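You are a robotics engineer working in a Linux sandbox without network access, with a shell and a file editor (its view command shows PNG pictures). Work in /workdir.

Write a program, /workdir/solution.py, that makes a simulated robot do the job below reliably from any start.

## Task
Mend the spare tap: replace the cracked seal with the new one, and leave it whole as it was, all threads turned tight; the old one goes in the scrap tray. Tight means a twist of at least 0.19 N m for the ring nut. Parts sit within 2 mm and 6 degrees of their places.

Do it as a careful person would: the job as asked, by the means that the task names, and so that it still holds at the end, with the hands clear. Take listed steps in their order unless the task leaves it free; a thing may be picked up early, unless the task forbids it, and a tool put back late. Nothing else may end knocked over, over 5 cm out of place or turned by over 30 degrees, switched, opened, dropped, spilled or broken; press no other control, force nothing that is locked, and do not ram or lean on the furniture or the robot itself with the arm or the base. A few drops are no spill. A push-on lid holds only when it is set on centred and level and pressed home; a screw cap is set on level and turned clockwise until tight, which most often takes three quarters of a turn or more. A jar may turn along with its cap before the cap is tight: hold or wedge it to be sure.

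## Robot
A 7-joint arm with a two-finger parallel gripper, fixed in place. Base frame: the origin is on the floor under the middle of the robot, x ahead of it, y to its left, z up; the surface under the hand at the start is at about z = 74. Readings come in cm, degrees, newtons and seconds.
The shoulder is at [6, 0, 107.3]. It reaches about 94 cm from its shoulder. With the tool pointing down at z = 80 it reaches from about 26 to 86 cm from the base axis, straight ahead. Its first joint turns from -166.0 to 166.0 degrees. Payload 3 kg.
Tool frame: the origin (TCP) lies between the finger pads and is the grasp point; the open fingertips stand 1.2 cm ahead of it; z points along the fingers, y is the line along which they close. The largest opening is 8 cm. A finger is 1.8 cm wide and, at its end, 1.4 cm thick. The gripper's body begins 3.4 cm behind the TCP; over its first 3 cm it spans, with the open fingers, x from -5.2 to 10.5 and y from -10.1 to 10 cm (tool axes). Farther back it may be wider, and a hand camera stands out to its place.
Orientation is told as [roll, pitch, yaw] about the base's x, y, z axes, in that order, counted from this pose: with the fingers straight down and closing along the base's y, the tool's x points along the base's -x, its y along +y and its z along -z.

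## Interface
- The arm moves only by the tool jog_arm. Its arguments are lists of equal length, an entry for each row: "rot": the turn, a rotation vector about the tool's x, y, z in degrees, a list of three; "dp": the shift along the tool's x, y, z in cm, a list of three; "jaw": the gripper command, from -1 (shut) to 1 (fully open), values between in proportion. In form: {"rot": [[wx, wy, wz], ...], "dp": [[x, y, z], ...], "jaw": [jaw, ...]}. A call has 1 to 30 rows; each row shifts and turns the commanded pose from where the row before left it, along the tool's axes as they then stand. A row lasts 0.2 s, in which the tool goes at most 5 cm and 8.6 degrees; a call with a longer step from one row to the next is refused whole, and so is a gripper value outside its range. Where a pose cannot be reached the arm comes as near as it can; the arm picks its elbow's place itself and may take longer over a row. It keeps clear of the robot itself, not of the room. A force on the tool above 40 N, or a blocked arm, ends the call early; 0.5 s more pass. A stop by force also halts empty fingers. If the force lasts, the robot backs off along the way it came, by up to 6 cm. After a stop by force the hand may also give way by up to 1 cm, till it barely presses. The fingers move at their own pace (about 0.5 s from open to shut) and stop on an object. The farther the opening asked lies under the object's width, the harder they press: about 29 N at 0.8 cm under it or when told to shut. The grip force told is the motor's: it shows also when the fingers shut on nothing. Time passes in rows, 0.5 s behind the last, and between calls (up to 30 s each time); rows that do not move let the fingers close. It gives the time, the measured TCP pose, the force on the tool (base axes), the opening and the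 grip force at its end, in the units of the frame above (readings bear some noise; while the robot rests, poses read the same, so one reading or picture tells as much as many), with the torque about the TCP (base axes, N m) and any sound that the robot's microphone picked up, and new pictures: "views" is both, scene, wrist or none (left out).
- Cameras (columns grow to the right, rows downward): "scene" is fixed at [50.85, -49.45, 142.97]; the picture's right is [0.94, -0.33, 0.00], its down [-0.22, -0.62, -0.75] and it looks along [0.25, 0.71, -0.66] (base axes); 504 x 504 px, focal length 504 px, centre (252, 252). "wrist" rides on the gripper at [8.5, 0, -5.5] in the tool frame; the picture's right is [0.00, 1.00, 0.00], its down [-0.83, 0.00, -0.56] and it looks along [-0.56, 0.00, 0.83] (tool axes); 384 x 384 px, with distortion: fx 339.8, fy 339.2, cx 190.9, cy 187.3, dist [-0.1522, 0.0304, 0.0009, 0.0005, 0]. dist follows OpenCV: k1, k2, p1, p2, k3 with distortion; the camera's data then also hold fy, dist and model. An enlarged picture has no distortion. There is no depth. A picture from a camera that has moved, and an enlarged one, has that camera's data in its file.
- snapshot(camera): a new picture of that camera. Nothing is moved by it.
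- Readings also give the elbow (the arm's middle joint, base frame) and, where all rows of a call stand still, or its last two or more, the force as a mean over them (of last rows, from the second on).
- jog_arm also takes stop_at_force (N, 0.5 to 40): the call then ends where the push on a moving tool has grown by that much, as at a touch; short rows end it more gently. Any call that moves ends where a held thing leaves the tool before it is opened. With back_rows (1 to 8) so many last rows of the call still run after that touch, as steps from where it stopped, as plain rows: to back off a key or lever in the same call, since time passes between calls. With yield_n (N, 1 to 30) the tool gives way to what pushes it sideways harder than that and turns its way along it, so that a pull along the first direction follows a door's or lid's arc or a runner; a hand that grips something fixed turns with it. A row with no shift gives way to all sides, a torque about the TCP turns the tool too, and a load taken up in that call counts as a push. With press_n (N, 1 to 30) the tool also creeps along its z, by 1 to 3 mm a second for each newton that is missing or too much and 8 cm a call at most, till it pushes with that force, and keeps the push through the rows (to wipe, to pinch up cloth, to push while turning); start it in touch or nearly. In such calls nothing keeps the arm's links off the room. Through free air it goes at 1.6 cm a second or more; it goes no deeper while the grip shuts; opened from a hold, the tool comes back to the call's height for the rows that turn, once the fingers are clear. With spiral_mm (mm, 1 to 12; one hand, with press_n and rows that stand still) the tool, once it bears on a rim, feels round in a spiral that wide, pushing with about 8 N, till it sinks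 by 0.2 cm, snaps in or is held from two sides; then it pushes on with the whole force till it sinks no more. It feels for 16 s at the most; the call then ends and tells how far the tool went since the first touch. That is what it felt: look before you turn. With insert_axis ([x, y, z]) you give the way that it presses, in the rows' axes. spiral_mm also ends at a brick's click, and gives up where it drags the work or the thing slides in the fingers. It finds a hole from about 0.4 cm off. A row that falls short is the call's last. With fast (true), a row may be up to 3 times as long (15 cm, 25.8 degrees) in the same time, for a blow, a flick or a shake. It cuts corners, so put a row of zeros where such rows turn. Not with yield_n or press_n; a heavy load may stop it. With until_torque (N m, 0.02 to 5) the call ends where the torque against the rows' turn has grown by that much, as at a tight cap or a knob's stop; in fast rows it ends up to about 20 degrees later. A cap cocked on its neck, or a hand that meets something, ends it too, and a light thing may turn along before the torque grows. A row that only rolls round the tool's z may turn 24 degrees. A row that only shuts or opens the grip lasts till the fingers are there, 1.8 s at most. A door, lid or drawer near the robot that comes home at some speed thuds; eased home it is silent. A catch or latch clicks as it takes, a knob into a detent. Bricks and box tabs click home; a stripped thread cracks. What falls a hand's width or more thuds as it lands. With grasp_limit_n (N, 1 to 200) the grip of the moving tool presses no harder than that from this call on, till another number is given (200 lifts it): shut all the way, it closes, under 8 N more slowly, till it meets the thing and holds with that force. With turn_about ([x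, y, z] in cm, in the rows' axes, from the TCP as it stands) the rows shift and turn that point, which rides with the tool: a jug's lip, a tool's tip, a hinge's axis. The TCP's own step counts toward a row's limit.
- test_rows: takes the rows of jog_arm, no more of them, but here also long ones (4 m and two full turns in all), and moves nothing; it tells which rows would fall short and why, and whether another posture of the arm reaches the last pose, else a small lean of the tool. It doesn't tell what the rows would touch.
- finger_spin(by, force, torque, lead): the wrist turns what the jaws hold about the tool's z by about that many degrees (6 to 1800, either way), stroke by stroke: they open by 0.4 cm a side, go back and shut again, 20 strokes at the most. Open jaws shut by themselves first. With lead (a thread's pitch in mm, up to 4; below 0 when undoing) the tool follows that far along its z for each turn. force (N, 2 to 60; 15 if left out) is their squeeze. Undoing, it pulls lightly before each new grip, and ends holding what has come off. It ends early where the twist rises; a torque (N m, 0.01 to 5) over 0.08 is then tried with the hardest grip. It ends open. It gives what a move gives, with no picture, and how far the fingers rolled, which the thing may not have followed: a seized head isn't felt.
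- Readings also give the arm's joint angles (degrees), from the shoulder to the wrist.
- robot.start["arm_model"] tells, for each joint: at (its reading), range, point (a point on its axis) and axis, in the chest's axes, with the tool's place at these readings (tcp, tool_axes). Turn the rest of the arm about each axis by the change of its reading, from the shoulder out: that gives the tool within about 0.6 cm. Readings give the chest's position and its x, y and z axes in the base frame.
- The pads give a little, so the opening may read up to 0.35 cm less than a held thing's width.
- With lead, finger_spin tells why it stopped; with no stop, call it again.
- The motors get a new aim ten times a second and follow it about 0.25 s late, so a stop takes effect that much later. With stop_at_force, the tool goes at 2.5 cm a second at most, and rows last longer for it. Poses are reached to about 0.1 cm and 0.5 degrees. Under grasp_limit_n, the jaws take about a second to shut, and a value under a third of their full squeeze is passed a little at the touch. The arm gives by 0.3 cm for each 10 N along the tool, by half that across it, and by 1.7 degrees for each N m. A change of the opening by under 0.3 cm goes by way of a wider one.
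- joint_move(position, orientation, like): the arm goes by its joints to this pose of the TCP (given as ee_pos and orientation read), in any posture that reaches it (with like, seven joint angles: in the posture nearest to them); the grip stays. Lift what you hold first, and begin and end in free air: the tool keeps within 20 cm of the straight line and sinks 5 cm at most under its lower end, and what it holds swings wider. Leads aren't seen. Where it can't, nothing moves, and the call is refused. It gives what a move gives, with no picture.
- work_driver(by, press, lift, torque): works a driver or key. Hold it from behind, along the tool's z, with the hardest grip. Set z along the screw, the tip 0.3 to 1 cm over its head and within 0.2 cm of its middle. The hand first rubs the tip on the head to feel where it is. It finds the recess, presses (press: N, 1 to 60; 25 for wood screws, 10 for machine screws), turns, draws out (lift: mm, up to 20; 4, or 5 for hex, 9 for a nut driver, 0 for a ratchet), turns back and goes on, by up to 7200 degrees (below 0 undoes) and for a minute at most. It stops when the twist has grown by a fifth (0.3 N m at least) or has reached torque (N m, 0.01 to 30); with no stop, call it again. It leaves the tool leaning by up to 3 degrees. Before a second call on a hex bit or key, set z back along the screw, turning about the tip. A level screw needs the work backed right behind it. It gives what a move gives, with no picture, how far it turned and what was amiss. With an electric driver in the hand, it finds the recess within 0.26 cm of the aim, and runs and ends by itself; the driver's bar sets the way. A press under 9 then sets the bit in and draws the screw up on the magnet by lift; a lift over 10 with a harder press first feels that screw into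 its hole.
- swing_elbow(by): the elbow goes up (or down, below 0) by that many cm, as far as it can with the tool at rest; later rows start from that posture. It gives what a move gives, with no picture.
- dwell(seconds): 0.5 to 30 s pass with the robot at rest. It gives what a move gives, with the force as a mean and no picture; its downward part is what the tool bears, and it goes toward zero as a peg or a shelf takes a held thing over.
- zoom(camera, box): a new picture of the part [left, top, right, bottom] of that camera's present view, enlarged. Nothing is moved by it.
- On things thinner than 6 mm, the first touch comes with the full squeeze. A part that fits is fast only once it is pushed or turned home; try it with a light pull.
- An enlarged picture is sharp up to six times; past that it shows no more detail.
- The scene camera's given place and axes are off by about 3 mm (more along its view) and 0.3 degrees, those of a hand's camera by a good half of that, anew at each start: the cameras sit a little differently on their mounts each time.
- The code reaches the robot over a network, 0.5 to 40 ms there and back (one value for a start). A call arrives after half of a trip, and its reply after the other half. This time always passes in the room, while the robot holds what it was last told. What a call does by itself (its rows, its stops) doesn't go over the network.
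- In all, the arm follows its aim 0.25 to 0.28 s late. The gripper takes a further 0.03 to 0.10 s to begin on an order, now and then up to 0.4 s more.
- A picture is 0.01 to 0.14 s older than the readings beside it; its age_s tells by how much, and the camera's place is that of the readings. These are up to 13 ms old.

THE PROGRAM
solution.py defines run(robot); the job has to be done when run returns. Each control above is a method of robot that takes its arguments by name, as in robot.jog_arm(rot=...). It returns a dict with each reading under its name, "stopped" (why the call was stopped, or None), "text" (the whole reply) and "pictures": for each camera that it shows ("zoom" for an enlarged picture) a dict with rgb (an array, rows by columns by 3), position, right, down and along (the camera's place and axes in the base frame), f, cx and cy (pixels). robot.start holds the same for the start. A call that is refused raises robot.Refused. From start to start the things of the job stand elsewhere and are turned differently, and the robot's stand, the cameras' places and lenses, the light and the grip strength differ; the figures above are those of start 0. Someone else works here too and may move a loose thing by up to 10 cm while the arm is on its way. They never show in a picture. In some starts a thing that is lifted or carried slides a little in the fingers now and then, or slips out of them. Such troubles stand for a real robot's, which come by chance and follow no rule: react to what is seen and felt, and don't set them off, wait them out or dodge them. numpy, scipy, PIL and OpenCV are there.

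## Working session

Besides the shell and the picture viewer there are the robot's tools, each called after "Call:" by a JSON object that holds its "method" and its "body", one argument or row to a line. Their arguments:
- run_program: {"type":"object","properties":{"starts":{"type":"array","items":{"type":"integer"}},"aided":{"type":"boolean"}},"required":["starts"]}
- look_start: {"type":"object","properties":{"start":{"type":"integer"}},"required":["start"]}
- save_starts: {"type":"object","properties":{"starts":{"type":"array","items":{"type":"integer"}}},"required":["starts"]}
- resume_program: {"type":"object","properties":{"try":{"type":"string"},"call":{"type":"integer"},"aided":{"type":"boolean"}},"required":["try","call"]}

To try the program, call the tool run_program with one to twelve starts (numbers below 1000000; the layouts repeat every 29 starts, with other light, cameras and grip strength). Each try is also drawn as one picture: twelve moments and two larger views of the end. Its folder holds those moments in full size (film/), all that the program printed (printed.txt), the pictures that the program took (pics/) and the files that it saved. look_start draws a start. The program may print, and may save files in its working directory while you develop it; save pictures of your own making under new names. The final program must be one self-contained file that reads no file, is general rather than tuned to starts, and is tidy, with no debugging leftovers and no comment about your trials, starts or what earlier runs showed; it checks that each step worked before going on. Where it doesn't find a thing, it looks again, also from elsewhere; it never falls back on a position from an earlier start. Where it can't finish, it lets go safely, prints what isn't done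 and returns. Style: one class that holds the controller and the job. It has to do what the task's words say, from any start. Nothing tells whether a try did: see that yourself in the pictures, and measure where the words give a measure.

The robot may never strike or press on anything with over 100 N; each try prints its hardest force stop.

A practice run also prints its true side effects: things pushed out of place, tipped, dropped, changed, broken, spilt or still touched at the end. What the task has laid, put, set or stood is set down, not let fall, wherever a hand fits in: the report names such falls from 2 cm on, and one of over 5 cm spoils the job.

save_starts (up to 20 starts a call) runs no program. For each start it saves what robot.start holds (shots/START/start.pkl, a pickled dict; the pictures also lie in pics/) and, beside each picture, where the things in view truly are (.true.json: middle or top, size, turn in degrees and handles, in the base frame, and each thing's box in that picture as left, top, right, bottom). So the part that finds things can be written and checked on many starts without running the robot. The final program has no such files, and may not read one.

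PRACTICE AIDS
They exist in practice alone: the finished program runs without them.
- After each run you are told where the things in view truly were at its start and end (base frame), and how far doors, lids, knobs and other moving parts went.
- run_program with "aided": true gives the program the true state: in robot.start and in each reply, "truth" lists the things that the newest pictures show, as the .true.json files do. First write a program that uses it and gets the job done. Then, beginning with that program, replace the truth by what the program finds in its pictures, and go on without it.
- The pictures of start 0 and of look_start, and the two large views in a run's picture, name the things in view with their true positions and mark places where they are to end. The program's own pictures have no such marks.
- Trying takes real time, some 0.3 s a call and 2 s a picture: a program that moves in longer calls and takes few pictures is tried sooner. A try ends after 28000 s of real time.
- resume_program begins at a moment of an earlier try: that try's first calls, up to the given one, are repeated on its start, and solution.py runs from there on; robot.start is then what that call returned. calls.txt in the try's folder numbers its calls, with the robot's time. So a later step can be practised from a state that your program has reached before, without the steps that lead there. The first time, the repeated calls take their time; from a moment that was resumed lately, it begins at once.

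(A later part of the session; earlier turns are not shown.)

```bash
cd /workdir && cat src/a_head.py src/b_geom.py src/c_vision.py
```

```text
"""Mends the spare tap: strips it down to the cracked seal, swaps the seal and builds it up again.

Lengths are in cm, angles in degrees. A pose is a pair (origin, axes) in the base frame; a part's
origin is the middle of its underside and its x runs along its handle or pipe.
"""
from functools import partial

import cv2
import numpy as np
from scipy.optimize import least_squares
from scipy.spatial.transform import Rotation

UP = np.array([0.0, 0.0, 1.0])
LEVEL = np.eye(3)
TOOL_DOWN = np.diag([-1.0, 1.0, -1.0])
CAMERA = np.array([8.5, 0.0, -5.5])             # the hand camera's place in the tool frame
SIGHT = np.array([-0.5627, 0.0, 0.8266])        # and the way it looks
TABLE_GUESS = 74.0
CELL = 0.5                                      # of the room map
GRID = np.arange(-100, 110, CELL)
ATTEMPTS = 4                                    # at each step of the job


# ---------------------------------------------------------------- geometry

def turn(axis, degrees):
    return Rotation.from_euler(axis, degrees, degrees=True).as_matrix()


def heading(azimuth):
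    return turn('z', azimuth)[:, 0]


def azimuth_of(vector):
    return np.degrees(np.arctan2(vector[1], vector[0]))


def wrap(degrees):
    return (degrees + 180) % 360 - 180


def angle_between(a, b):
    return np.degrees(Rotation.from_matrix(a.T @ b).magnitude())


def lean_of(axes):
    """How far a part's own z is from upright, in degrees."""
    return np.degrees(np.arccos(np.clip(axes[2, 2], -1, 1)))


def at_height(point, z):
    return np.array([point[0], point[1], z], float)


def hand(azimuth, tilt=0.0):
    """Tool axes: fingers down, leaned by tilt toward azimuth, the camera on the other side."""
    return turn('z', azimuth) @ turn('y', -tilt) @ TOOL_DOWN


def side_hand(azimuth, tilt):
    """Tool axes: fingers leaned by tilt toward azimuth, the camera on top."""
    return hand(azimuth + 180, -tilt)


def displaced(pose, frame, change):
    """A pose (origin, axes) shifted by change[:3] and turned by change[3:] along frame's axes."""
    spin = Rotation.from_rotvec(change[..., 3:] @ frame.T, degrees=True).as_matrix()
    return pose[0] + change[..., :3] @ frame.T, spin @ pose[1]


def circle(radius, z, wall=0, count=40, centre=(0, 0)):
    """Edge samples (point, tangent, facing). An edge at the foot of an outer (1) or inner (-1)
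    wall shows only where that wall faces the camera."""
    a = np.linspace(0, 2 * np.pi, count, endpoint=False)
    out = np.c_[np.cos(a), np.sin(a), 0 * a]
    return np.stack([out * radius + [*centre, z], np.cross(UP, out), out * wall], axis=1)


def segment(a, b, count, facing=(0, 0, 0)):
    a, b = np.array(a, float), np.array(b, float)
    points = a + np.outer((np.arange(count) + 0.5) / count, b - a)
    along = (b - a) / np.linalg.norm(b - a)
    return np.stack([points, 0 * points + along, 0 * points + facing], axis=1)


def rectangle(length, width, z, count, wall=0):
    corners = [np.array([x * length / 2, y * width / 2, z]) for x, y in ((1, 1), (-1, 1), (-1, -1), (1, -1))]
    return np.concatenate([segment(a, b, count, wall * np.cross(b - a, UP) / np.linalg.norm(b - a))
                           for a, b in zip(corners, corners[1:] + corners[:1])])


# ---------------------------------------------------------------- pictures

def project(view, points):
    """Pixel coordinates of base-frame points."""
    local = (np.asarray(points) - view['origin']) @ view['axes']
    depth = np.maximum(local[..., 2], 0.01)
    x, y = np.clip(local[..., 0] / depth, -3, 3), np.clip(local[..., 1] / depth, -3, 3)
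    k1, k2, p1, p2 = view['dist'][:4]
    r2 = np.minimum(x * x + y * y, 1.0)
    gain = 1 + k1 * r2 + k2 * r2 * r2
    x, y = x * gain + 2 * p1 * x * y + p2 * (r2 + 2 * x * x), y * gain + p1 * (r2 + 2 * y * y) + 2 * p2 * x * y
    return np.stack([x, y], axis=-1) * view['focal'] + view['centre']


def on_plane(view, pixel, z):
    """Where the ray through a pixel of an undistorted picture meets the height z."""
    ray = view['axes'] @ np.r_[(pixel - view['centre']) / view['focal'], 1]
    return view['origin'] + ray * (z - view['origin'][2]) / ray[2]


def sample(image, pixels):
    pixels = np.asarray(pixels, np.float32)
    flat = pixels.reshape(-1, pixels.shape[-2], 2)
    values = cv2.remap(np.asarray(image, np.float32), flat, None, cv2.INTER_LINEAR)
    return values.reshape(pixels.shape[:-1] + image.shape[2:])


def log_colour(view, blur):
    return np.log(cv2.GaussianBlur(view['rgb'].astype(np.float32), (0, 0), blur) + 8)


def slopes(image):
    return cv2.Sobel(image, -1, 1, 0) / 8, cv2.Sobel(image, -1, 0, 1) / 8


def table_mask(view):
    """Pixels of the bare table top: the large, smooth, greenish patches."""
    colour = log_colour(view, 1.5)
    green = colour[..., 1] - (colour[..., 0] + colour[..., 2]) / 2
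    smooth = (np.hypot(*slopes(colour)).max(axis=2) < 0.02) & (np.hypot(*slopes(green)) < 0.008)
    smooth = cv2.morphologyEx(smooth.astype(np.uint8), cv2.MORPH_OPEN, np.ones((3, 3)))
    labels = cv2.connectedComponents(smooth, connectivity=4)[1]
    area = np.bincount(labels.ravel())
    tint, warmth = (np.bincount(labels.ravel(), v.ravel()) / np.maximum(area, 1)
                    for v in (green, colour[..., 0] - colour[..., 2]))
    area[0] = 0
    main = np.argmax(area * np.clip(tint + 0.01, 0, 0.06))
    alike = (area > 0.012 * labels.size) & (abs(tint - tint[main]) < 0.04) & (abs(warmth - warmth[main]) < 0.25)
    return alike[labels] & (green > tint[main] - 0.075)


def find_dots(view, distance):
    """Pixel centres of the lever's red and blue dot, seen from about that distance, or None."""
    size = 2 * DOT_RADIUS * view['focal'][0] / distance
    r, g, b = np.moveaxis(log_colour(view, 1.0), 2, 0)
    found = []
    for strength in (r - (g + b) / 2, b - (r + g) / 2):
        spots = []
        for level in np.arange(0.2, 1.1, 0.07):
            for contour in cv2.findContours((strength > level).astype(np.uint8), cv2.RETR_LIST, cv2.CHAIN_APPROX_NONE)[0]:
                if not max(8, 1.2 * size) < len(contour) < 4.5 * size:
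                    continue
                centre, (minor, major), angle = cv2.fitEllipse(contour)
                if 0.75 < major / size < 1.3 and minor > 0.25 * major:
                    local = (contour[:, 0] - centre) @ turn('z', angle)[:2, :2] / [minor, major]
                    roughness = np.std(np.linalg.norm(local, axis=1)) * 2 * minor
                    if roughness < 0.35 + 0.012 * size:
                        spots.append((roughness + 2 * abs(major / size - 1), np.array(centre)))
        found.append(spots)
    pairs = [(a + b, red, blue) for a, red in found[0] for b, blue in found[1]
             if 0.45 < np.linalg.norm(red - blue) / size * 2 * DOT_RADIUS / DOT_GAP < 1.3]
    return np.array(min(pairs, key=lambda pair: pair[0])[1:]) if pairs else None


def outline_pixels(view, edges, pose):
    """Pixels, unit normals and visibility of a part's edge samples at one pose or at many."""
    origin, back = pose[0][..., None, :], np.swapaxes(pose[1], -1, -2)
    points = edges[:, 0] @ back + origin
    pixels = project(view, points)
    along = project(view, points + 0.02 * edges[:, 1] @ back) - pixels
    normals = along[..., ::-1] * [1, -1] / (np.linalg.norm(along, axis=-1, keepdims=True) + 1e-9)
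    sight = view['origin'] - points
    facing = np.sum(edges[:, 2] @ back * sight, axis=-1) / np.linalg.norm(sight, axis=-1)
    inside = np.all((pixels > 2) & (pixels < len(view['rgb']) - 3), axis=-1)
    return pixels, normals, inside & ((facing > 0.08) | ~edges[:, 2].any(axis=1))


def edge_contrast(gradient, pixels, normals):
    """The colour step across the normals, less the step along them."""
    gx, gy = sample(gradient[0], pixels), sample(gradient[1], pixels)
    nx, ny = normals[..., :1].astype(np.float32), normals[..., 1:].astype(np.float32)
    across, along = np.linalg.norm(gx * nx + gy * ny, axis=-1), np.linalg.norm(gx * ny - gy * nx, axis=-1)
    return np.maximum(across - along, 0)


def colour_gradient(view, blur):
    return [g * 2.5 * np.hypot(blur, 1) for g in slopes(log_colour(view, blur))]


def search_outline(view, edges, pose, frame, reach, step, keep=1):
    """The poses, on a grid round pose, at which a part's edges best match the picture.
    reach and step each hold three shifts and three turns along frame's axes."""
    ranges = [np.arange(-round(r / s), round(r / s) + 1) * s if r else [0.0] for r, s in zip(reach, step)]
    changes = np.stack(np.meshgrid(*ranges), axis=-1).reshape(-1, 6)
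    scale = view['focal'][0] / np.linalg.norm(pose[0] - view['origin'])
    gradient = colour_gradient(view, max(1.0, 0.45 * scale * max(step[:3])))
    scores = []
    for chunk in np.array_split(changes, 1 + len(changes) // 2000):
        pixels, normals, shown = outline_pixels(view, edges, displaced(pose, frame, chunk))
        contrast = edge_contrast(gradient, pixels, normals)
        scores.append(np.sum(shown * contrast / (contrast + 0.15), axis=1) / np.maximum(shown.sum(axis=1), len(edges) / 2))
    scores, best = np.concatenate(scores), []
    for _ in range(keep):
        change = changes[scores.argmax()]
        best.append(displaced(pose, frame, change))
        scores[np.linalg.norm(changes[:, :3] - change[:3], axis=1) < 2] = -1
    return best


def fit_outline(views, edges, pose, frame, spread):
    """Draws a part's edges onto those in the pictures; spread is how far each of the six
    coordinates may be off. Returns the pose and the share of the edges that were found."""
    spread, change, share = np.array(spread, float), np.zeros(6), 0.0
    gradients = [colour_gradient(view, 1.0) for view in views]
    for window in (0.2, 0.15, 0.1, 0.08, 0.06, 0.05, 0.05):
        rows, targets, hits, count = [np.eye(6)], [-change / np.maximum(spread, 1e-9)], 0, 0
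        for view, gradient in zip(views, gradients):
            scale = view['focal'][0] / np.linalg.norm(pose[0] - view['origin'])
            span = max(2.0, window * scale)
            pixels, normals, shown = outline_pixels(view, edges, displaced(pose, frame, change))
            nudged = outline_pixels(view, edges, displaced(pose, frame, change + 0.01 * np.diag(spread)))[0]
            jacobian = np.sum((nudged - pixels) * normals, axis=-1).T / 0.01
            offsets = np.linspace(-1.5, 1.5, 49) * span
            profile = edge_contrast(gradient, pixels[:, None] + offsets[:, None] * normals[:, None], normals[:, None])
            peaks = (profile[:, 1:-1] > profile[:, :-2]) & (profile[:, 1:-1] >= profile[:, 2:])
            merit = peaks * profile[:, 1:-1] * np.exp(-0.5 * (offsets[1:-1] / span) ** 2)
            index = merit.argmax(axis=1) + 1
            offset, contrast = offsets[index], profile[np.arange(len(index)), index] * peaks.any(axis=1)
            weight = shown * contrast / (contrast + 0.1) / (1 + (2.5 * offset / span) ** 2)
            gain = np.sqrt(weight) / (0.04 * scale)
            rows.append(jacobian * gain[:, None])
            targets.append(offset * gain)
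            hits += np.sum(shown & (contrast > 0.05) & (abs(offset) < max(1.2, 0.04 * scale)))
            count += max(shown.sum(), len(edges) / 3)
        change += spread * np.linalg.lstsq(np.vstack(rows), np.concatenate(targets), rcond=None)[0]
        share = hits / count
    return displaced(pose, frame, change), share
```

```bash
cd /workdir && cat src/d_parts.py
```

```text
# ---------------------------------------------------------------- the things of the job

# Heights over the table.
PLATE_TOP, STEM_TOP, DOTS_TOP = 1.2, 16.4, 17.64
LEVER_TOP, DOT_RADIUS, DOT_GAP = 2.78, 0.28, 1.0
PITCH = 0.15                                    # of the nut's thread
LEVER_SAG = 0.14                                # how far the handle's weight tips the dots off the axis
STROKE = (-75, 165)                             # the hand's turns from the arm's bearing that bound a stroke
NUDGES = [(0, 0), (0.08, 0), (-0.08, 0), (0, 0.08), (0, -0.08), (0.17, 0), (-0.17, 0), (0, 0.17), (0, -0.17)]
TIGHT = 0.19                                    # N m
STIFFNESS = 67                                  # of the arm across the tool, N / cm


def raised(edges, z):
    return edges + np.array([[0, 0, z], [0, 0, 0], [0, 0, 0]])


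PLATE = rectangle(12, 16, PLATE_TOP - 0.1, 25)
STEM = rectangle(0.885, 0.885, STEM_TOP - 0.05, 10)
CORE = np.concatenate([STEM, circle(1.085, 13.92), circle(1.655, 12.82)])
TRAY = rectangle(12.5, 10.5, 2.3, 20)
RING = np.concatenate([circle(2.55, 0.94), circle(1.99, 0.91), circle(2.55, 0.055, 1), circle(2.0, 0.06, -1)])
DOTS = np.concatenate([circle(DOT_RADIUS, LEVER_TOP, 0, 24, (0, side * DOT_GAP / 2)) for side in (-1, 1)])
LEVER = np.concatenate([segment((2.8, side * y, z), (7, side * y, z), 8) for side in (-1, 1) for y, z in ((0.8, 2.02), (0.59, 2.37))]
                       + [segment((x, -0.5, z), (x, 0.5, z), 10) for x, z in ((7.51, 2.09), (7.3, 2.37))]
                       + [circle(1.92, 2.32, 0, 24), DOTS])
PIPE = np.concatenate([segment((3.5, y, 2.8), (12, y, 4.8), 12) for y in (-0.85, -0.6, 0.6, 0.85)])

# seat: height of the underside on the tap; entry: where it first fits closely on the way down;
# grasp: the TCP in the part's frame; width, squeeze: opening and force of the grip;
# edges: its outline on the table or tap, and held: as the hand camera sees it in the fingers;
# face: radius and height of the top; warmth: bounds on log(red / blue) of that top;
# boxes: (from x, to x, half width, top) for the room map.
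PARTS = {
    'lever': dict(seat=14.8, entry=16.1, grasp=(0, 0, 1.6), width=3.95, squeeze=25, held=LEVER,
                  edges=np.concatenate([circle(1.93, 2.34), circle(1.97, 0, 1)]), face=(1.4, 2.6), warmth=(-0.9, 0.5),
                  boxes=[(-2, 2, 2, 2.8), (0, 7.6, 0.8, 2.5)]),
    'cover': dict(seat=13.2, entry=14.0, grasp=(0, 0, 1.4), width=4.65, squeeze=20,
                  edges=np.concatenate([circle(1.895, 1.4), circle(1.15, 1.4), circle(2.35, 0.885, 1), circle(2.35, 0, 1)]),
                  face=(1.5, 1.4), warmth=(-0.9, 0.5), boxes=[(-2.4, 2.4, 2.4, 1.4)]),
    'nut': dict(seat=11.5, entry=12.8, grasp=(0, 0, 1.85), width=4.65, squeeze=25,
                edges=np.concatenate([circle(2.305, 1.68), circle(1.225, 1.69), circle(2.32, 0.01, 1)]),
                face=(1.8, 1.7), warmth=(0.55, 4), boxes=[(-2.4, 2.4, 2.4, 1.7)]),
    'spout': dict(seat=5.5, entry=12.8, grasp=(5, 0, 3.8), width=1.87, squeeze=200,
                  edges=raised(RING, 5), held=np.concatenate([raised(RING, 5), circle(2.02, 0.05, 0, 60)]),
                  face=(2.3, 6), warmth=(-0.7, 0.5), boxes=[(-2.6, 2.6, 2.6, 6), (0, 15, 1.2, 6.6)]),
    'old seal': dict(seat=4.5, entry=12.8, grasp=(-0.21, 0, 1.68), width=5.05, squeeze=12,
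                     edges=RING, face=(2.3, 1), warmth=(0.1, 1.6), boxes=[(-2.6, 2.6, 2.6, 1)]),
    'new seal': dict(seat=4.5, entry=12.8, grasp=(-0.21, 0, 1.68), width=5.05, squeeze=10,
                     edges=RING, face=(2.3, 1), warmth=(-4, -0.45), boxes=[(-2.6, 2.6, 2.6, 1)]),
}
BOXES = dict({name: part['boxes'] for name, part in PARTS.items()},
             body=[(-6, 6, 8, PLATE_TOP), (-2.6, 2.6, 2.6, STEM_TOP)], tray=[(-6.6, 6.6, 5.6, 2.5)])

# Views of the lever's dots that tie the camera to the tool: the hand's turn from the arm's
# bearing, its lean outward and sideways, and the dots' place in the tool frame.
CALIBRATION_VIEWS = [(0, 10, 0, (-5, 0, 15)), (-50, 0, 0, (-7, 0, 6.5)), (-15, 25, 0, (5.5, 0, 8)),
                     (25, 5, 20, (1, 5, 7.5)), (65, 5, -20, (1, -5, 7.5)), (105, 25, 0, (-3, 0, 7)),
                     (150, 0, 0, (5.5, 0, 7)), (130, 0, 0, (0, 0, 5.5))]


def hand_points(opening):
    """Points on the skin of the fingers, gripper body, camera and wrist, in the tool frame."""
    half = opening / 2
    points = [(x, side * y, z) for x in (-0.9, 0.9) for side in (-1, 1)
              for y, z in ((half, 1.2), (half + 1.4, 1.2), (half + 1.6, -0.6), (half + 2.6, -2.5))]
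    points += [(side * x, y, z) for side in (-1, 1) for y in np.linspace(-10, 10, 11) for x, z in ((1.7, -3.3), (3, -9))]
    points += [(x, y, z) for y in (-1.6, 1.6)
               for x, z in ((-2.9, -4.5), (-5.2, -4.5), (-5.2, -8.4), (5, -7.5), (7.5, -6.2), (9.3, -4.9), (11, -7.1))]
    points += [(r * np.cos(a), r * np.sin(a), z) for r, z in ((5, -13), (6, -18), (7, -24))
               for a in np.arange(8) * np.pi / 4]
    return np.array(points, float)


def footprint(name):
    """Points that cover a thing's ground plan, in its own frame."""
    return np.array([(x, y, 0.0) for start, end, half, _ in BOXES[name]
                     for x in np.linspace(start, end, 2 + int((end - start) / 2.5)) for y in (-half, 0, half)])


def cells(points):
    """Room map indices of points."""
    index = np.clip(np.round((np.asarray(points)[..., :2] - GRID[0]) / CELL).astype(int), 0, len(GRID) - 1)
    return index[..., 0], index[..., 1]


def fill_hull(image, points, value):
    rows, columns = cells(points)
    patch = cv2.fillConvexPoly(np.zeros(image.shape, np.uint8), cv2.convexHull(np.c_[columns, rows].astype(np.int32)), 1)
    return np.where(patch > 0, np.maximum(image, value), image)


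def distance_from(mask):
    """Signed distance of each map cell from the masked ones."""
    outside, inside = (cv2.distanceTransform(m.astype(np.uint8), cv2.DIST_L2, 5) for m in (~mask, mask))
    return np.clip(outside - inside, -200, 200) * CELL


def to_map(view, image, z):
    """An image of the view's size, laid on the room map at height z."""
    points = np.stack(np.broadcast_arrays(GRID[:, None], GRID[None, :], z), axis=-1)
    ahead = (points - view['origin']) @ view['axes'][:, 2] > 1
    return sample(image, project(view, points)) * ahead


def best_rectangles(mask, bare, length, width, count):
    """Centres, turns and scores of the rectangles that the mask fills and the bare table surrounds."""
    mask, bare = mask[::2, ::2].astype(np.float32), bare[::2, ::2].astype(np.float32)
    offsets = np.stack(np.meshgrid(*[np.arange(-15, 16) * 2 * CELL] * 2, indexing='ij'), axis=-1)
    angles, scores = np.arange(0, 180, 6), []

    def mean_over(image, kernel):
        return cv2.filter2D(image, -1, (kernel / kernel.sum()).astype(np.float32))

    for angle in angles:
        beyond = np.max(abs(offsets @ turn('z', angle)[:2, :2]) - [length / 2, width / 2], axis=-1)
        filled = mean_over(mask, np.clip(0.5 - beyond, 0, 1)) - mean_over(mask, (beyond > 0.3) & (beyond < 2.5))
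        scores.append(filled * (0.2 + mean_over(bare, (beyond > 1) & (beyond < 5))))
    x, y = np.meshgrid(GRID[::2], GRID[::2], indexing='ij')
    scores, found = np.array(scores) * (np.hypot(x, y) < 95), []
    for _ in range(count):
        k, i, j = np.unravel_index(scores.argmax(), scores.shape)
        found.append((np.array([x[i, j], y[i, j]]), angles[k], scores[k, i, j]))
        scores *= np.hypot(x - x[i, j], y - y[i, j]) > 10
    return found
```

```bash
cd /workdir && sed -n 1,480p src/e_class.py
```

```text
# ---------------------------------------------------------------- the robot at work

class TapMender:
    """Drives the arm and does the job. A step that goes wrong raises RuntimeError; the hand is
    then emptied safely and the step begins again by looking where things are."""

    def __init__(self, robot):
        self.robot = robot
        model, chest = robot.start['arm_model'], np.array(robot.start['chest position'])
        self.home = np.radians(model['at'])
        self.limits = np.radians(model['range'])
        self.joint_points = np.array(model['point']) + chest
        self.joint_axes = np.array(model['axis']) / np.linalg.norm(model['axis'], axis=1, keepdims=True)
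        self.home_tool = np.array(model['tcp']) + chest, Rotation.from_matrix(np.transpose(model['tool_axes'])).as_matrix()
        self.shoulder = self.joint_points[0]

        self.table = TABLE_GUESS
        self.mount = np.zeros(6)        # the hand camera's shift and turn from its given place
        self.offsets = []               # the TCP as the camera's place gives it, less the TCP as read
        self.offset = np.zeros(3)
        self.jaw = 1.0
        self.poses = {}                 # where the things were last seen or put
        self.held = None                # the name of the thing in the hand
        self.in_hand = None             # its pose in the tool frame
        self.bare = None                # map cells seen as bare table
        self.kept_free = []             # tool poses that nothing may be parked in the way of
        self.strange = None             # heights of the things that are not of this job
        self.read(robot.start)

    # ---- arm model

    def forward(self, joints):
        """The tool's pose, and a point on each joint's axis and its direction."""
        spin, shift, points, axes = LEVEL, np.zeros(3), [], []
        turns = Rotation.from_rotvec(self.joint_axes * (joints - self.home)[:, None]).as_matrix()
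        for point, axis, step in zip(self.joint_points, self.joint_axes, turns):
            points.append(spin @ point + shift)
            axes.append(spin @ axis)
            shift, spin = shift + spin @ (point - step @ point), spin @ step
        return spin @ self.home_tool[0] + shift, spin @ self.home_tool[1], np.array(points), np.array(axes)

    def solve(self, p, R, seed):
        """(strain, joints) for a tool pose, starting from the seed posture; strain is infinite if there is none."""
        joints, middle, half = np.array(seed), self.limits.mean(axis=1), np.ptp(self.limits, axis=1) / 2
        for count in range(60):
            tcp, axes, points, directions = self.forward(joints)
            error = np.r_[(p - tcp) / 30, Rotation.from_matrix(R @ axes.T).as_rotvec()]
            if count >= 25 and abs(error).max() < 1e-3:
                low_wrist = max(0, self.table + 11 - points[5, 2])
                return np.sum(((joints - middle) / half) ** 8) + 0.2 * joints[2] ** 2 + 0.2 * low_wrist, joints
            jacobian = np.r_[np.cross(directions, tcp - points).T / 30, directions.T]
            inverse = jacobian.T @ np.linalg.inv(jacobian @ jacobian.T + 1e-3 * np.eye(6))
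            ease = -0.4 * ((joints - middle) / half) ** 7
            ease[2] -= 0.15 * joints[2]
            step = inverse @ error + (count < 25) * (ease - inverse @ jacobian @ ease)
            joints = np.clip(joints + step * 0.4 / max(0.4, abs(step).max()), *self.limits.T)
        return np.inf, joints

    def posture(self, p, R):
        """The least strained posture for a tool pose."""
        wrists = ((0, -150), (0, -45), (0, 60), (-100, -40), (100, 30))
        seeds = [np.radians([self.bearing(p), 25, 0, 105, roll, 55, twist]) for roll, twist in wrists]
        return min((self.solve(p, R, seed) for seed in seeds), key=lambda found: found[0])

    def bearing(self, point):
        return azimuth_of(point - self.shoulder)

    # ---- motion

    def read(self, reply):
        self.reply = reply
        self.p = np.array(reply['ee_pos']) + self.offset
        self.R = turn('xyz', reply['orientation']) @ TOOL_DOWN
        self.joints = np.radians(reply['joint angles'])
        self.width = reply['width']

    def jog(self, spins, shifts, **options):
        """Runs rows, in as many calls as they need. Returns whether they all ran."""
        for first in range(0, len(spins), 30):
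            rot, dp = (np.array(rows[first:first + 30], float).tolist() for rows in (spins, shifts))
            self.read(self.robot.jog_arm(rot=rot, dp=dp, jaw=[self.jaw] * len(rot), **options))
            self.check_grip()
            if self.reply['stopped']:
                return False
        return True

    def check_grip(self):
        if self.held and self.width < PARTS[self.held]['width'] - 0.7:
            name, self.poses[self.held] = self.held, self.held_pose()
            self.held = None
            raise RuntimeError(f'the {name} left the fingers')

    def rest(self, rows=3):
        self.jog(np.zeros((rows, 3)), np.zeros((rows, 3)))

    def line(self, p, R, step, spin=8.0, eased=True, rest=0, **options):
        """A straight move, at most step cm a row. Returns whether it ran to its end."""
        shift, rotvec = p - self.p, Rotation.from_matrix(self.R.T @ R).as_rotvec(degrees=True)
        count = max(1, int(np.ceil(max(np.linalg.norm(shift) / step, np.linalg.norm(rotvec) / spin) * (1.5 if eased else 1))))
        done = np.linspace(0, 1, count + 1)
        if eased:
            done = done * done * (3 - 2 * done)
        axes = self.R @ Rotation.from_rotvec(np.outer(done, rotvec), degrees=True).as_matrix()
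        parts = np.r_[np.diff(done), np.zeros(rest)][:, None]
        shifts = np.r_[shift @ axes[:-1], np.zeros((rest, 3))]
        return self.jog(rotvec * parts, shifts * parts, **options)

    def move(self, p, R, step=4.5, **options):
        if not self.line(p, R, step, **options):
            raise RuntimeError(f"the arm was stopped on its way ({self.reply['stopped']})")

    def settle(self, p, R, within=0.035):
        """Takes up what is left of the way to a pose."""
        for _ in range(4):
            if abs(self.p - p).max() < within and angle_between(self.R, R) < 10 * within:
                return
            self.move(p, R, 2.0)
        if np.linalg.norm(self.p - p) > 0.4 or angle_between(self.R, R) > 2.5:
            raise RuntimeError('the arm cannot reach its place')

    def feel(self, p, R, force, step=0.5):
        """Moves slowly and stops at a touch. Returns whether there was one."""
        return not self.line(p, R, step, eased=False, stop_at_force=force)

    def give_way(self):
        """Shifts the tool away from whatever pushes it sideways. Returns whether something did."""
        self.rest()
        for count in range(4):
            push = at_height(self.reply['mean force'], 0)
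            size = np.linalg.norm(push)
            if size < 1.5:
                return count > 0
            self.move(self.p + push * (1 / STIFFNESS + 0.015 / size), self.R, rest=3)
        return True

    def rise(self, z):
        if self.p[2] < z - 0.5:
            self.move(at_height(self.p, z), self.R, 3.0 if self.held else 4.5)

    def travel(self, p, R):
        """Takes the tool over the top of everything and straight down to a pose."""
        swing = angle_between(self.R, R)
        if np.linalg.norm((p - self.p)[:2]) > 1.5 or swing > 10:
            if not (self.held is None or swing > 70 and self.held != 'spout') or not self.swing_over(p, R):
                cruise = self.table + (22.5 if self.held == 'spout' else 21.5)
                self.rise(cruise)
                self.move(at_height(p, max(p[2], cruise)), R, 3.5 if self.held else 4.5)
        self.move(p, R, rest=2)

    def swing_over(self, p, R):
        """Goes by the joints to a good posture high over p. Returns whether it could."""
        self.rise(self.table + 25)
        for height in self.table + np.array([25, 29, 33]):
            top = at_height(p, max(p[2], height))
            strain, joints = self.posture(top, R)
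            if strain == np.inf:
                return False
            path = [self.forward(q)[:2] for q in np.linspace(self.joints, joints, 15)]
            if min((hand_points(8) @ axes.T + tcp)[:, 2].min() for tcp, axes in path) > self.table + DOTS_TOP + 2.5:
                break
            self.rise(height + 4)
        orientation = Rotation.from_matrix(R @ TOOL_DOWN).as_euler('xyz', degrees=True)
        try:
            self.read(self.robot.joint_move(position=(top - self.offset).tolist(), orientation=orientation.tolist(),
                                            like=np.degrees(joints).tolist()))
        except self.robot.Refused:
            return False
        self.check_grip()
        if self.reply['stopped']:
            raise RuntimeError(f"the arm was stopped on its way ({self.reply['stopped']})")
        return True

    def open(self, opening=8.0):
        self.held, self.jaw = None, min(1.0, opening / 4 - 1)
        if abs(self.width - opening) > 0.15:
            self.rest(1)

    def squeeze(self, force):
        self.jaw = -1.0
        self.jog([(0, 0, 0)], [(0, 0, 0)], grasp_limit_n=force)

    # ---- looking

    def view(self, picture, on_hand=True):
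        """A picture with its camera, the hand camera's mount being allowed for."""
        origin = np.array(picture['position'], float)
        axes = Rotation.from_matrix(np.transpose([picture['right'], picture['down'], picture['along']])).as_matrix()
        view = dict(rgb=picture['rgb'], origin=origin, axes=axes, dist=picture.get('dist', np.zeros(5)),
                    focal=np.array([picture['f'], picture.get('fy', picture['f'])]),
                    centre=np.array([picture['cx'], picture['cy']]))
        return self.remounted(view, self.mount) if on_hand else view

    @staticmethod
    def remounted(view, mount):
        return dict(view, origin=view['origin'] + view['axes'] @ mount[:3],
                    axes=view['axes'] @ Rotation.from_rotvec(mount[3:], degrees=True).as_matrix())

    def hand_view(self, reply, kind):
        picture = reply['pictures'][kind]
        self.offsets.append(picture['position'] - self.R @ CAMERA - self.reply['ee_pos'])
        self.offset = np.median(self.offsets, axis=0)
        self.read(self.reply)
        return self.view(picture)

    def photo(self):
        return self.hand_view(self.robot.snapshot(camera='wrist'), 'wrist')

    def close_up(self, point, radius):
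        """An enlarged picture of the hand camera round a point."""
        axes = self.R @ np.transpose([(0, 1, 0), np.cross(SIGHT, (0, 1, 0)), SIGHT])
        camera = dict(self.view(self.robot.start['pictures']['wrist']), origin=self.p + self.R @ CAMERA, axes=axes)
        size = len(camera['rgb'])
        half = int(np.clip(radius * camera['focal'][0] / np.linalg.norm(point - camera['origin']), size / 12, size / 2))
        x, y = np.clip(project(camera, point), half, size - half).astype(int).tolist()
        return self.hand_view(self.robot.zoom(camera='wrist', box=[x - half, y - half, x + half, y + half]), 'zoom')

    def look_from(self, point, distance, swing=0.0):
        """Points the hand camera steeply at a point, from that far."""
        for tilt, aside in ((-15, swing), (0, swing), (15, swing / 2), (30, 0)):
            R = hand(self.bearing(point) + aside, tilt)
            p = point - R @ (CAMERA + distance * SIGHT)
            p[2] = max(p[2], self.table + 25)
            if self.posture(p, R)[0] < 1 and (self.strange is None or self.clearance(p, R) > 2):
                break
        self.travel(p, R)

    # ---- the room

    def heights(self, without=()):
        """The room map: how high things stand over the table, cell by cell."""
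        heights = self.strange
        for name, (origin, axes) in self.poses.items():
            if name != self.held and name not in without and not ('body' in without and self.on_tap(name)):
                for start, end, half, top in BOXES[name]:
                    corners = np.array([(x, y, z) for x in (start, end) for y in (-half, half) for z in (0, top)]) @ axes.T + origin
                    heights = fill_hull(heights, corners, corners[:, 2].max() - self.table)
        return heights

    def clearance(self, p, R, opening=8.0, without=()):
        """The sideways gap between the hand and the room, for one TCP place or for many."""
        skin, heights = hand_points(opening) @ R.T, self.heights(without)
        places = np.asarray(p)
        levels = np.floor(2 * (skin[:, 2] + places[..., 2].min() - self.table - 0.3)) / 2
        levels = np.clip(np.where(levels > 4, levels // 2 * 2, levels), 0, 40)
        gaps = [distance_from(heights > level)[cells(places[..., None, :] + skin[levels == level])].min(axis=-1)
                for level in np.unique(levels)]
        return np.min(gaps, axis=0)

    def map_room(self, views):
        """Marks all that was never seen as bare table, and is no thing of the job, as tall."""
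        bare = np.max([to_map(view, table_mask(view), self.table) for view in views], axis=0) > 0.5
        self.strange = np.zeros(bare.shape, np.float32)
        known = distance_from(self.heights() > 0) < 2.0
        labels = cv2.connectedComponents((bare | known).astype(np.uint8), connectivity=4)[1]
        top = labels == labels[cells(self.poses['body'][0])]
        places = np.stack(np.meshgrid(GRID, GRID, indexing='ij'), axis=-1)
        stand = circle(30, 0)[:, 0]
        air = (fill_hull(self.strange, np.r_[places[top], stand[:, :2]], 1) > 0) \
            & (distance_from(fill_hull(self.strange, places[top], 1) > 0) > -1.5)
        unknown = cv2.morphologyEx((~top & ~air).astype(np.uint8), cv2.MORPH_OPEN, np.ones((5, 5))) > 0
        self.bare = (top | ~air) & ~unknown
        self.strange = unknown * (11 - 1.2 * distance_from(unknown))

    def roomiest(self, choices, opening, without):
        """Of some (cost, TCP, axes), the reachable one with the most room for the hand."""
        merits = [min(self.clearance(p, R, opening, without), 4) - cost for cost, p, R in choices]
        best = None
        for index in np.argsort(merits)[::-1]:
            if best and merits[index] < best[0]:
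                break
            _, p, R = choices[index]
            merit = merits[index] - 2 * max(self.posture(p + lift * UP, R)[0] for lift in (0, 14))
            if merit > -np.inf and (not best or merit > best[0]):
                best = merit, p, R
        if not best:
            raise RuntimeError('the arm cannot reach its place')
        return best[1:]

    def slanted_grips(self, centre, tilt, reach, swings=range(-165, 181, 15)):
        """Choices of a slanted hand with its TCP at reach (along the fingers' bearing, up) from centre."""
        bearing = self.bearing(centre)
        return [(abs(wrap(swing + 50)) / 100, centre + reach[0] * heading(bearing + swing) + reach[1] * UP,
                 side_hand(bearing + swing, tilt)) for swing in swings]

    def shaft_grip(self):
        """The nearly level hand that holds a seal in its seat."""
        choices = self.slanted_grips(self.seat('old seal')[0], 70, (-0.47, 0.87), range(-90, 91, 15))
        return self.roomiest(choices, 8, ('body',))

    def tray_grip(self):
        """The hand that lowers a seal, taken from its seat, into the tray."""
        return self.roomiest(self.slanted_grips(self.poses['tray'][0], 35, (-0.3, 2.9)), 6.3, ('tray',))

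    def table_grip(self, name):
        """The tool pose that takes a part where it lies."""
        origin, axes = self.poses[name]
        grasp = np.array(PARTS[name]['grasp'], float)
        if name in ('lever', 'spout'):
            return origin + axes @ grasp, axes @ (hand(180) if name == 'lever' else hand(0, -16))
        if 'seal' in name:
            choices = self.slanted_grips(origin, 45, grasp[::2])
        else:
            choices = [(abs(swing - 45) / 150, origin + grasp, hand(self.bearing(origin) + swing))
                       for swing in range(-45, 136, 15)]
        return self.roomiest(choices, self.opening(name), (name,))

    @staticmethod
    def opening(name):
        return PARTS[name]['width'] + (3.5 if name == 'spout' else 1.9)

    def parking_place(self):
        """A pose on the bare table for the held part, out of the way of the hand's work on the seals."""
        taken = self.heights()
        for p, R in self.kept_free:
            skin = hand_points(8) @ R.T + p
            taken = fill_hull(taken, skin[skin[:, 2] < self.table + BOXES[self.held][-1][3] + 2], 1)
        free = distance_from((taken > 0) | ~self.bare)
        axis, azimuth = self.poses['body'][0], azimuth_of(self.held_pose()[1][:, 0])
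        spots = axis + np.array([(x, y, 0) for x in range(-44, 45, 2) for y in range(-44, 45, 2)])
        reach = np.linalg.norm((spots - self.shoulder)[:, :2], axis=1)
        choices = []
        for swing in range(-60, 61, 20):
            axes = turn('z', azimuth + swing)
            room = free[cells(spots[:, None] + footprint(self.held) @ axes.T)].min(axis=1)
            merit = np.minimum(room, 4) + np.minimum(self.clearance(*self.tool_for((spots, axes))), 4) \
                - np.linalg.norm(spots - axis, axis=1) / 15 - abs(swing) / 80 - np.maximum(abs(reach - 57) - 11, 0) / 4
            for index in np.argsort(-merit)[:4]:
                strain = self.solve(*self.tool_for((spots[index], axes)), self.joints)[0]
                if room[index] > 1 and strain < np.inf:
                    choices.append((merit[index] - 2 * strain, spots[index], axes))
        if not choices:
            raise RuntimeError(f'there is no room to lay the {self.held} down')
        return max(choices, key=lambda choice: choice[0])[1:]

    # ---- finding things

    def seat(self, name):
        origin, axes = self.poses['body']
        return origin + PARTS[name]['seat'] * UP, axes

    def on_tap(self, name):
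        return np.linalg.norm((self.poses[name][0] - self.poses['body'][0])[:2]) < 1.5

    def held_pose(self):
        return self.p + self.R @ self.in_hand[0], self.R @ self.in_hand[1]

    def tool_for(self, pose):
        """The tool pose that brings the held part to a pose."""
        R = pose[1] @ self.in_hand[1].T
        return pose[0] - R @ self.in_hand[0], R

    def spot(self, views):
        """The tray's likeliest pose and the tap's likeliest poses, roughly, from wide views."""
        bare = dark = red = 0
        for view in views:
            table, colour = table_mask(view), log_colour(view, 1.0)
            if table.any():
                r, g, b = np.moveaxis(colour - np.median(colour[table], axis=0), 2, 0)
                grey = (g < -0.25) & (abs(r - g - 0.1) < 0.3) & (abs(b - g - 0.15) < 0.3)
                bare = np.maximum(bare, to_map(view, table, self.table))
                dark = np.maximum(dark, to_map(view, grey, self.table + PLATE_TOP))
                red = np.maximum(red, to_map(view, (r - g > 0.6) & (g - b < 0.25), self.table + 1.5))
        tray = best_rectangles(red * (1 - bare), bare, 13, 11, 1)[0]
        plates = best_rectangles(dark * (1 - bare), bare, 12, 16, 4)
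        plates.sort(key=lambda plate: max(0, np.linalg.norm(plate[0] - tray[0]) - 28) / 40 * (tray[2] > 0.2) - plate[2])
        poses = [(at_height(centre, self.table), turn('z', angle)) for centre, angle, _ in [tray] + plates]
        return poses[0] if tray[2] > 0.2 else None, poses[1:]

    def overview(self, bearing, swings):
        """Pictures from high up round a bearing, and one of the fixed camera."""
        views = []
        for swing in swings:
            self.travel(at_height(self.shoulder + 40 * heading(bearing + swing), self.table + 50), hand(bearing + 0.9 * swing))
            views.append(self.photo())
        return views + [self.view(self.robot.snapshot(camera='scene')['pictures']['scene'], on_hand=False)]

    def find_tap(self):
        self.poses, self.strange = {}, None
        views = [self.view(self.robot.snapshot(camera='scene')['pictures']['scene'], on_hand=False), self.photo()]
        views = self.overview(self.bearing(self.spot(views)[1][0][0]), (20, -5, -32))
        tray, plates = self.spot(views)
        if tray is None:
            raise RuntimeError('the scrap tray is not to be seen')
        for (origin, _), swing in [(plate, swing) for plate in plates[:3] for swing in (0, 50)]:
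            top = origin + DOTS_TOP * UP
            self.look_from(top, 24, swing)
            lever = self.lever_from_dots(self.close_up(top, 7), origin + PARTS['lever']['seat'] * UP)
            if lever:
                break
        else:
            raise RuntimeError('the tap is not to be seen')
        self.poses = {'tray': tray, 'body': (at_height(lever[0], self.table), lever[1])}
        views.append(self.photo())
        self.calibrate()
        views.append(self.photo())
        self.poses.update({name: self.seat(name) for name in ('old seal', 'spout', 'nut', 'cover', 'lever')})
        self.track_plate(views[-1])
        self.survey = views

    def calibrate(self):
        """Finds the hand camera's mount and the height of the table from many views of the lever's dots."""
        origin, axes = self.poses['body']
        bearing, self.mount, sightings = self.bearing(origin), np.zeros(6), []
        dots = origin + np.array([(0, -DOT_GAP / 2, DOTS_TOP), (0, DOT_GAP / 2, DOTS_TOP)]) @ axes.T
        for swing, outward, sideways, place in CALIBRATION_VIEWS:
            R = turn('z', bearing) @ turn('xy', (sideways, -outward)) @ hand(swing)
            p = dots.mean(axis=0) - R @ place
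            if self.posture(p, R)[0] > 1:
                continue
            self.move(p, R, rest=4)
            view = self.close_up(dots.mean(axis=0), 2.2)
            pixels = find_dots(view, np.linalg.norm(dots[0] - view['origin']))
            if pixels is not None:
                sightings.append((view, pixels))
        if len(sightings) < 5:
            raise RuntimeError("the lever's dots were seen too seldom")

        def misfit(x):
            errors = [x[6:] / (0.2, 0.2, 0.5, 0.2, 0.2, 0.2), [(np.linalg.norm(x[:3] - x[3:6]) - DOT_GAP) / 0.01]]
            for view, pixels in sightings:
                off = project(self.remounted(view, x[6:]), x[:6].reshape(2, 3)) - pixels
                errors.append(off.ravel() * np.linalg.norm(x[:3] - view['origin']) / view['focal'][0] / 0.015)
            return np.concatenate(errors)

        fit = least_squares(misfit, np.r_[dots.ravel(), self.mount], loss='soft_l1', f_scale=2)
        if np.percentile(abs(fit.fun), 80) > 3:
            raise RuntimeError('the views of the lever do not agree')
        red, blue, self.mount = np.split(fit.x, [3, 6])
        self.table = (red[2] + blue[2]) / 2 - DOTS_TOP
        axes = turn('z', azimuth_of(blue - red) - 90)
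        self.poses['body'] = at_height((red + blue) / 2 - LEVER_SAG * axes[:, 0], self.table), axes
        self.calibration = fit

    def plan_room(self):
        """Finds the new seal, maps the room and keeps the places of the seals' moves free."""
        sightings = (pose for view in self.survey[:3] for pose in self.candidates('new seal', view, self.poses['body'][0], 46))
        for pose in sightings:
            self.poses['new seal'] = pose
            break
        self.map_room(self.survey)
        if 'new seal' not in self.poses:
            self.hunt('new seal')
        self.kept_free = [self.shaft_grip(), self.tray_grip(), self.table_grip('new seal')]

    def track_plate(self, view):
        """Follows the tap if it has been pushed or turned. Returns whether its plate was seen."""
        old = self.poses['body']
        for reach, step in ((0.6, 0.15), (12, 0.4)):
            pose = search_outline(view, PLATE, old, LEVEL, (reach, reach, 0, 0, 0, 4 + reach), (step, step, 0, 0, 0, 2))[0]
            pose, share = fit_outline([view], PLATE, pose, LEVEL, (0.3, 0.3, 0, 0, 0, 2))
            if share > 0.5:
                self.shift_tap((pose[0] if np.linalg.norm(pose[0] - old[0]) > 0.4 else old[0], pose[1]))
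                return True
        return False

    def shift_tap(self, pose):
        origin, axes = self.poses['body']
        for name in [name for name in self.poses if self.on_tap(name)]:
            self.poses[name] = pose[0] + self.poses[name][0] - origin, pose[1] @ axes.T @ self.poses[name][1]

    def inspect_tap(self, azimuth=None):
        """Hovers over the tap, measures where it stands and returns a close picture of it."""
        for attempt in range(3):
            origin = self.poses['body'][0]
            R = hand(self.bearing(origin) + 45 - 50 * attempt if azimuth is None or attempt else azimuth)
            self.travel(origin + 23 * UP, R)
            if not self.track_plate(self.photo()):
                self.look_from(origin, 42, 30 * attempt)
                self.track_plate(self.photo())
            elif np.linalg.norm(self.poses['body'][0] - origin) < 2:
                body = self.poses['body']
                view = self.close_up(body[0] + (DOTS_TOP if self.on_tap('lever') else 12.5) * UP, 4.5)
                if not self.on_tap('lever'):
                    pose = search_outline(view, CORE, body, LEVEL, (0.4, 0.4, 0, 0, 0, 0), (0.05, 0.05, 0, 0, 0, 0))[0]
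                    pose, share = fit_outline([view], STEM, pose, LEVEL, (0.2, 0.2, 0, 0, 0, 0))
                    if share > 0.5:
                        self.shift_tap(pose)
                return view
        raise RuntimeError('the tap is not to be seen')
```

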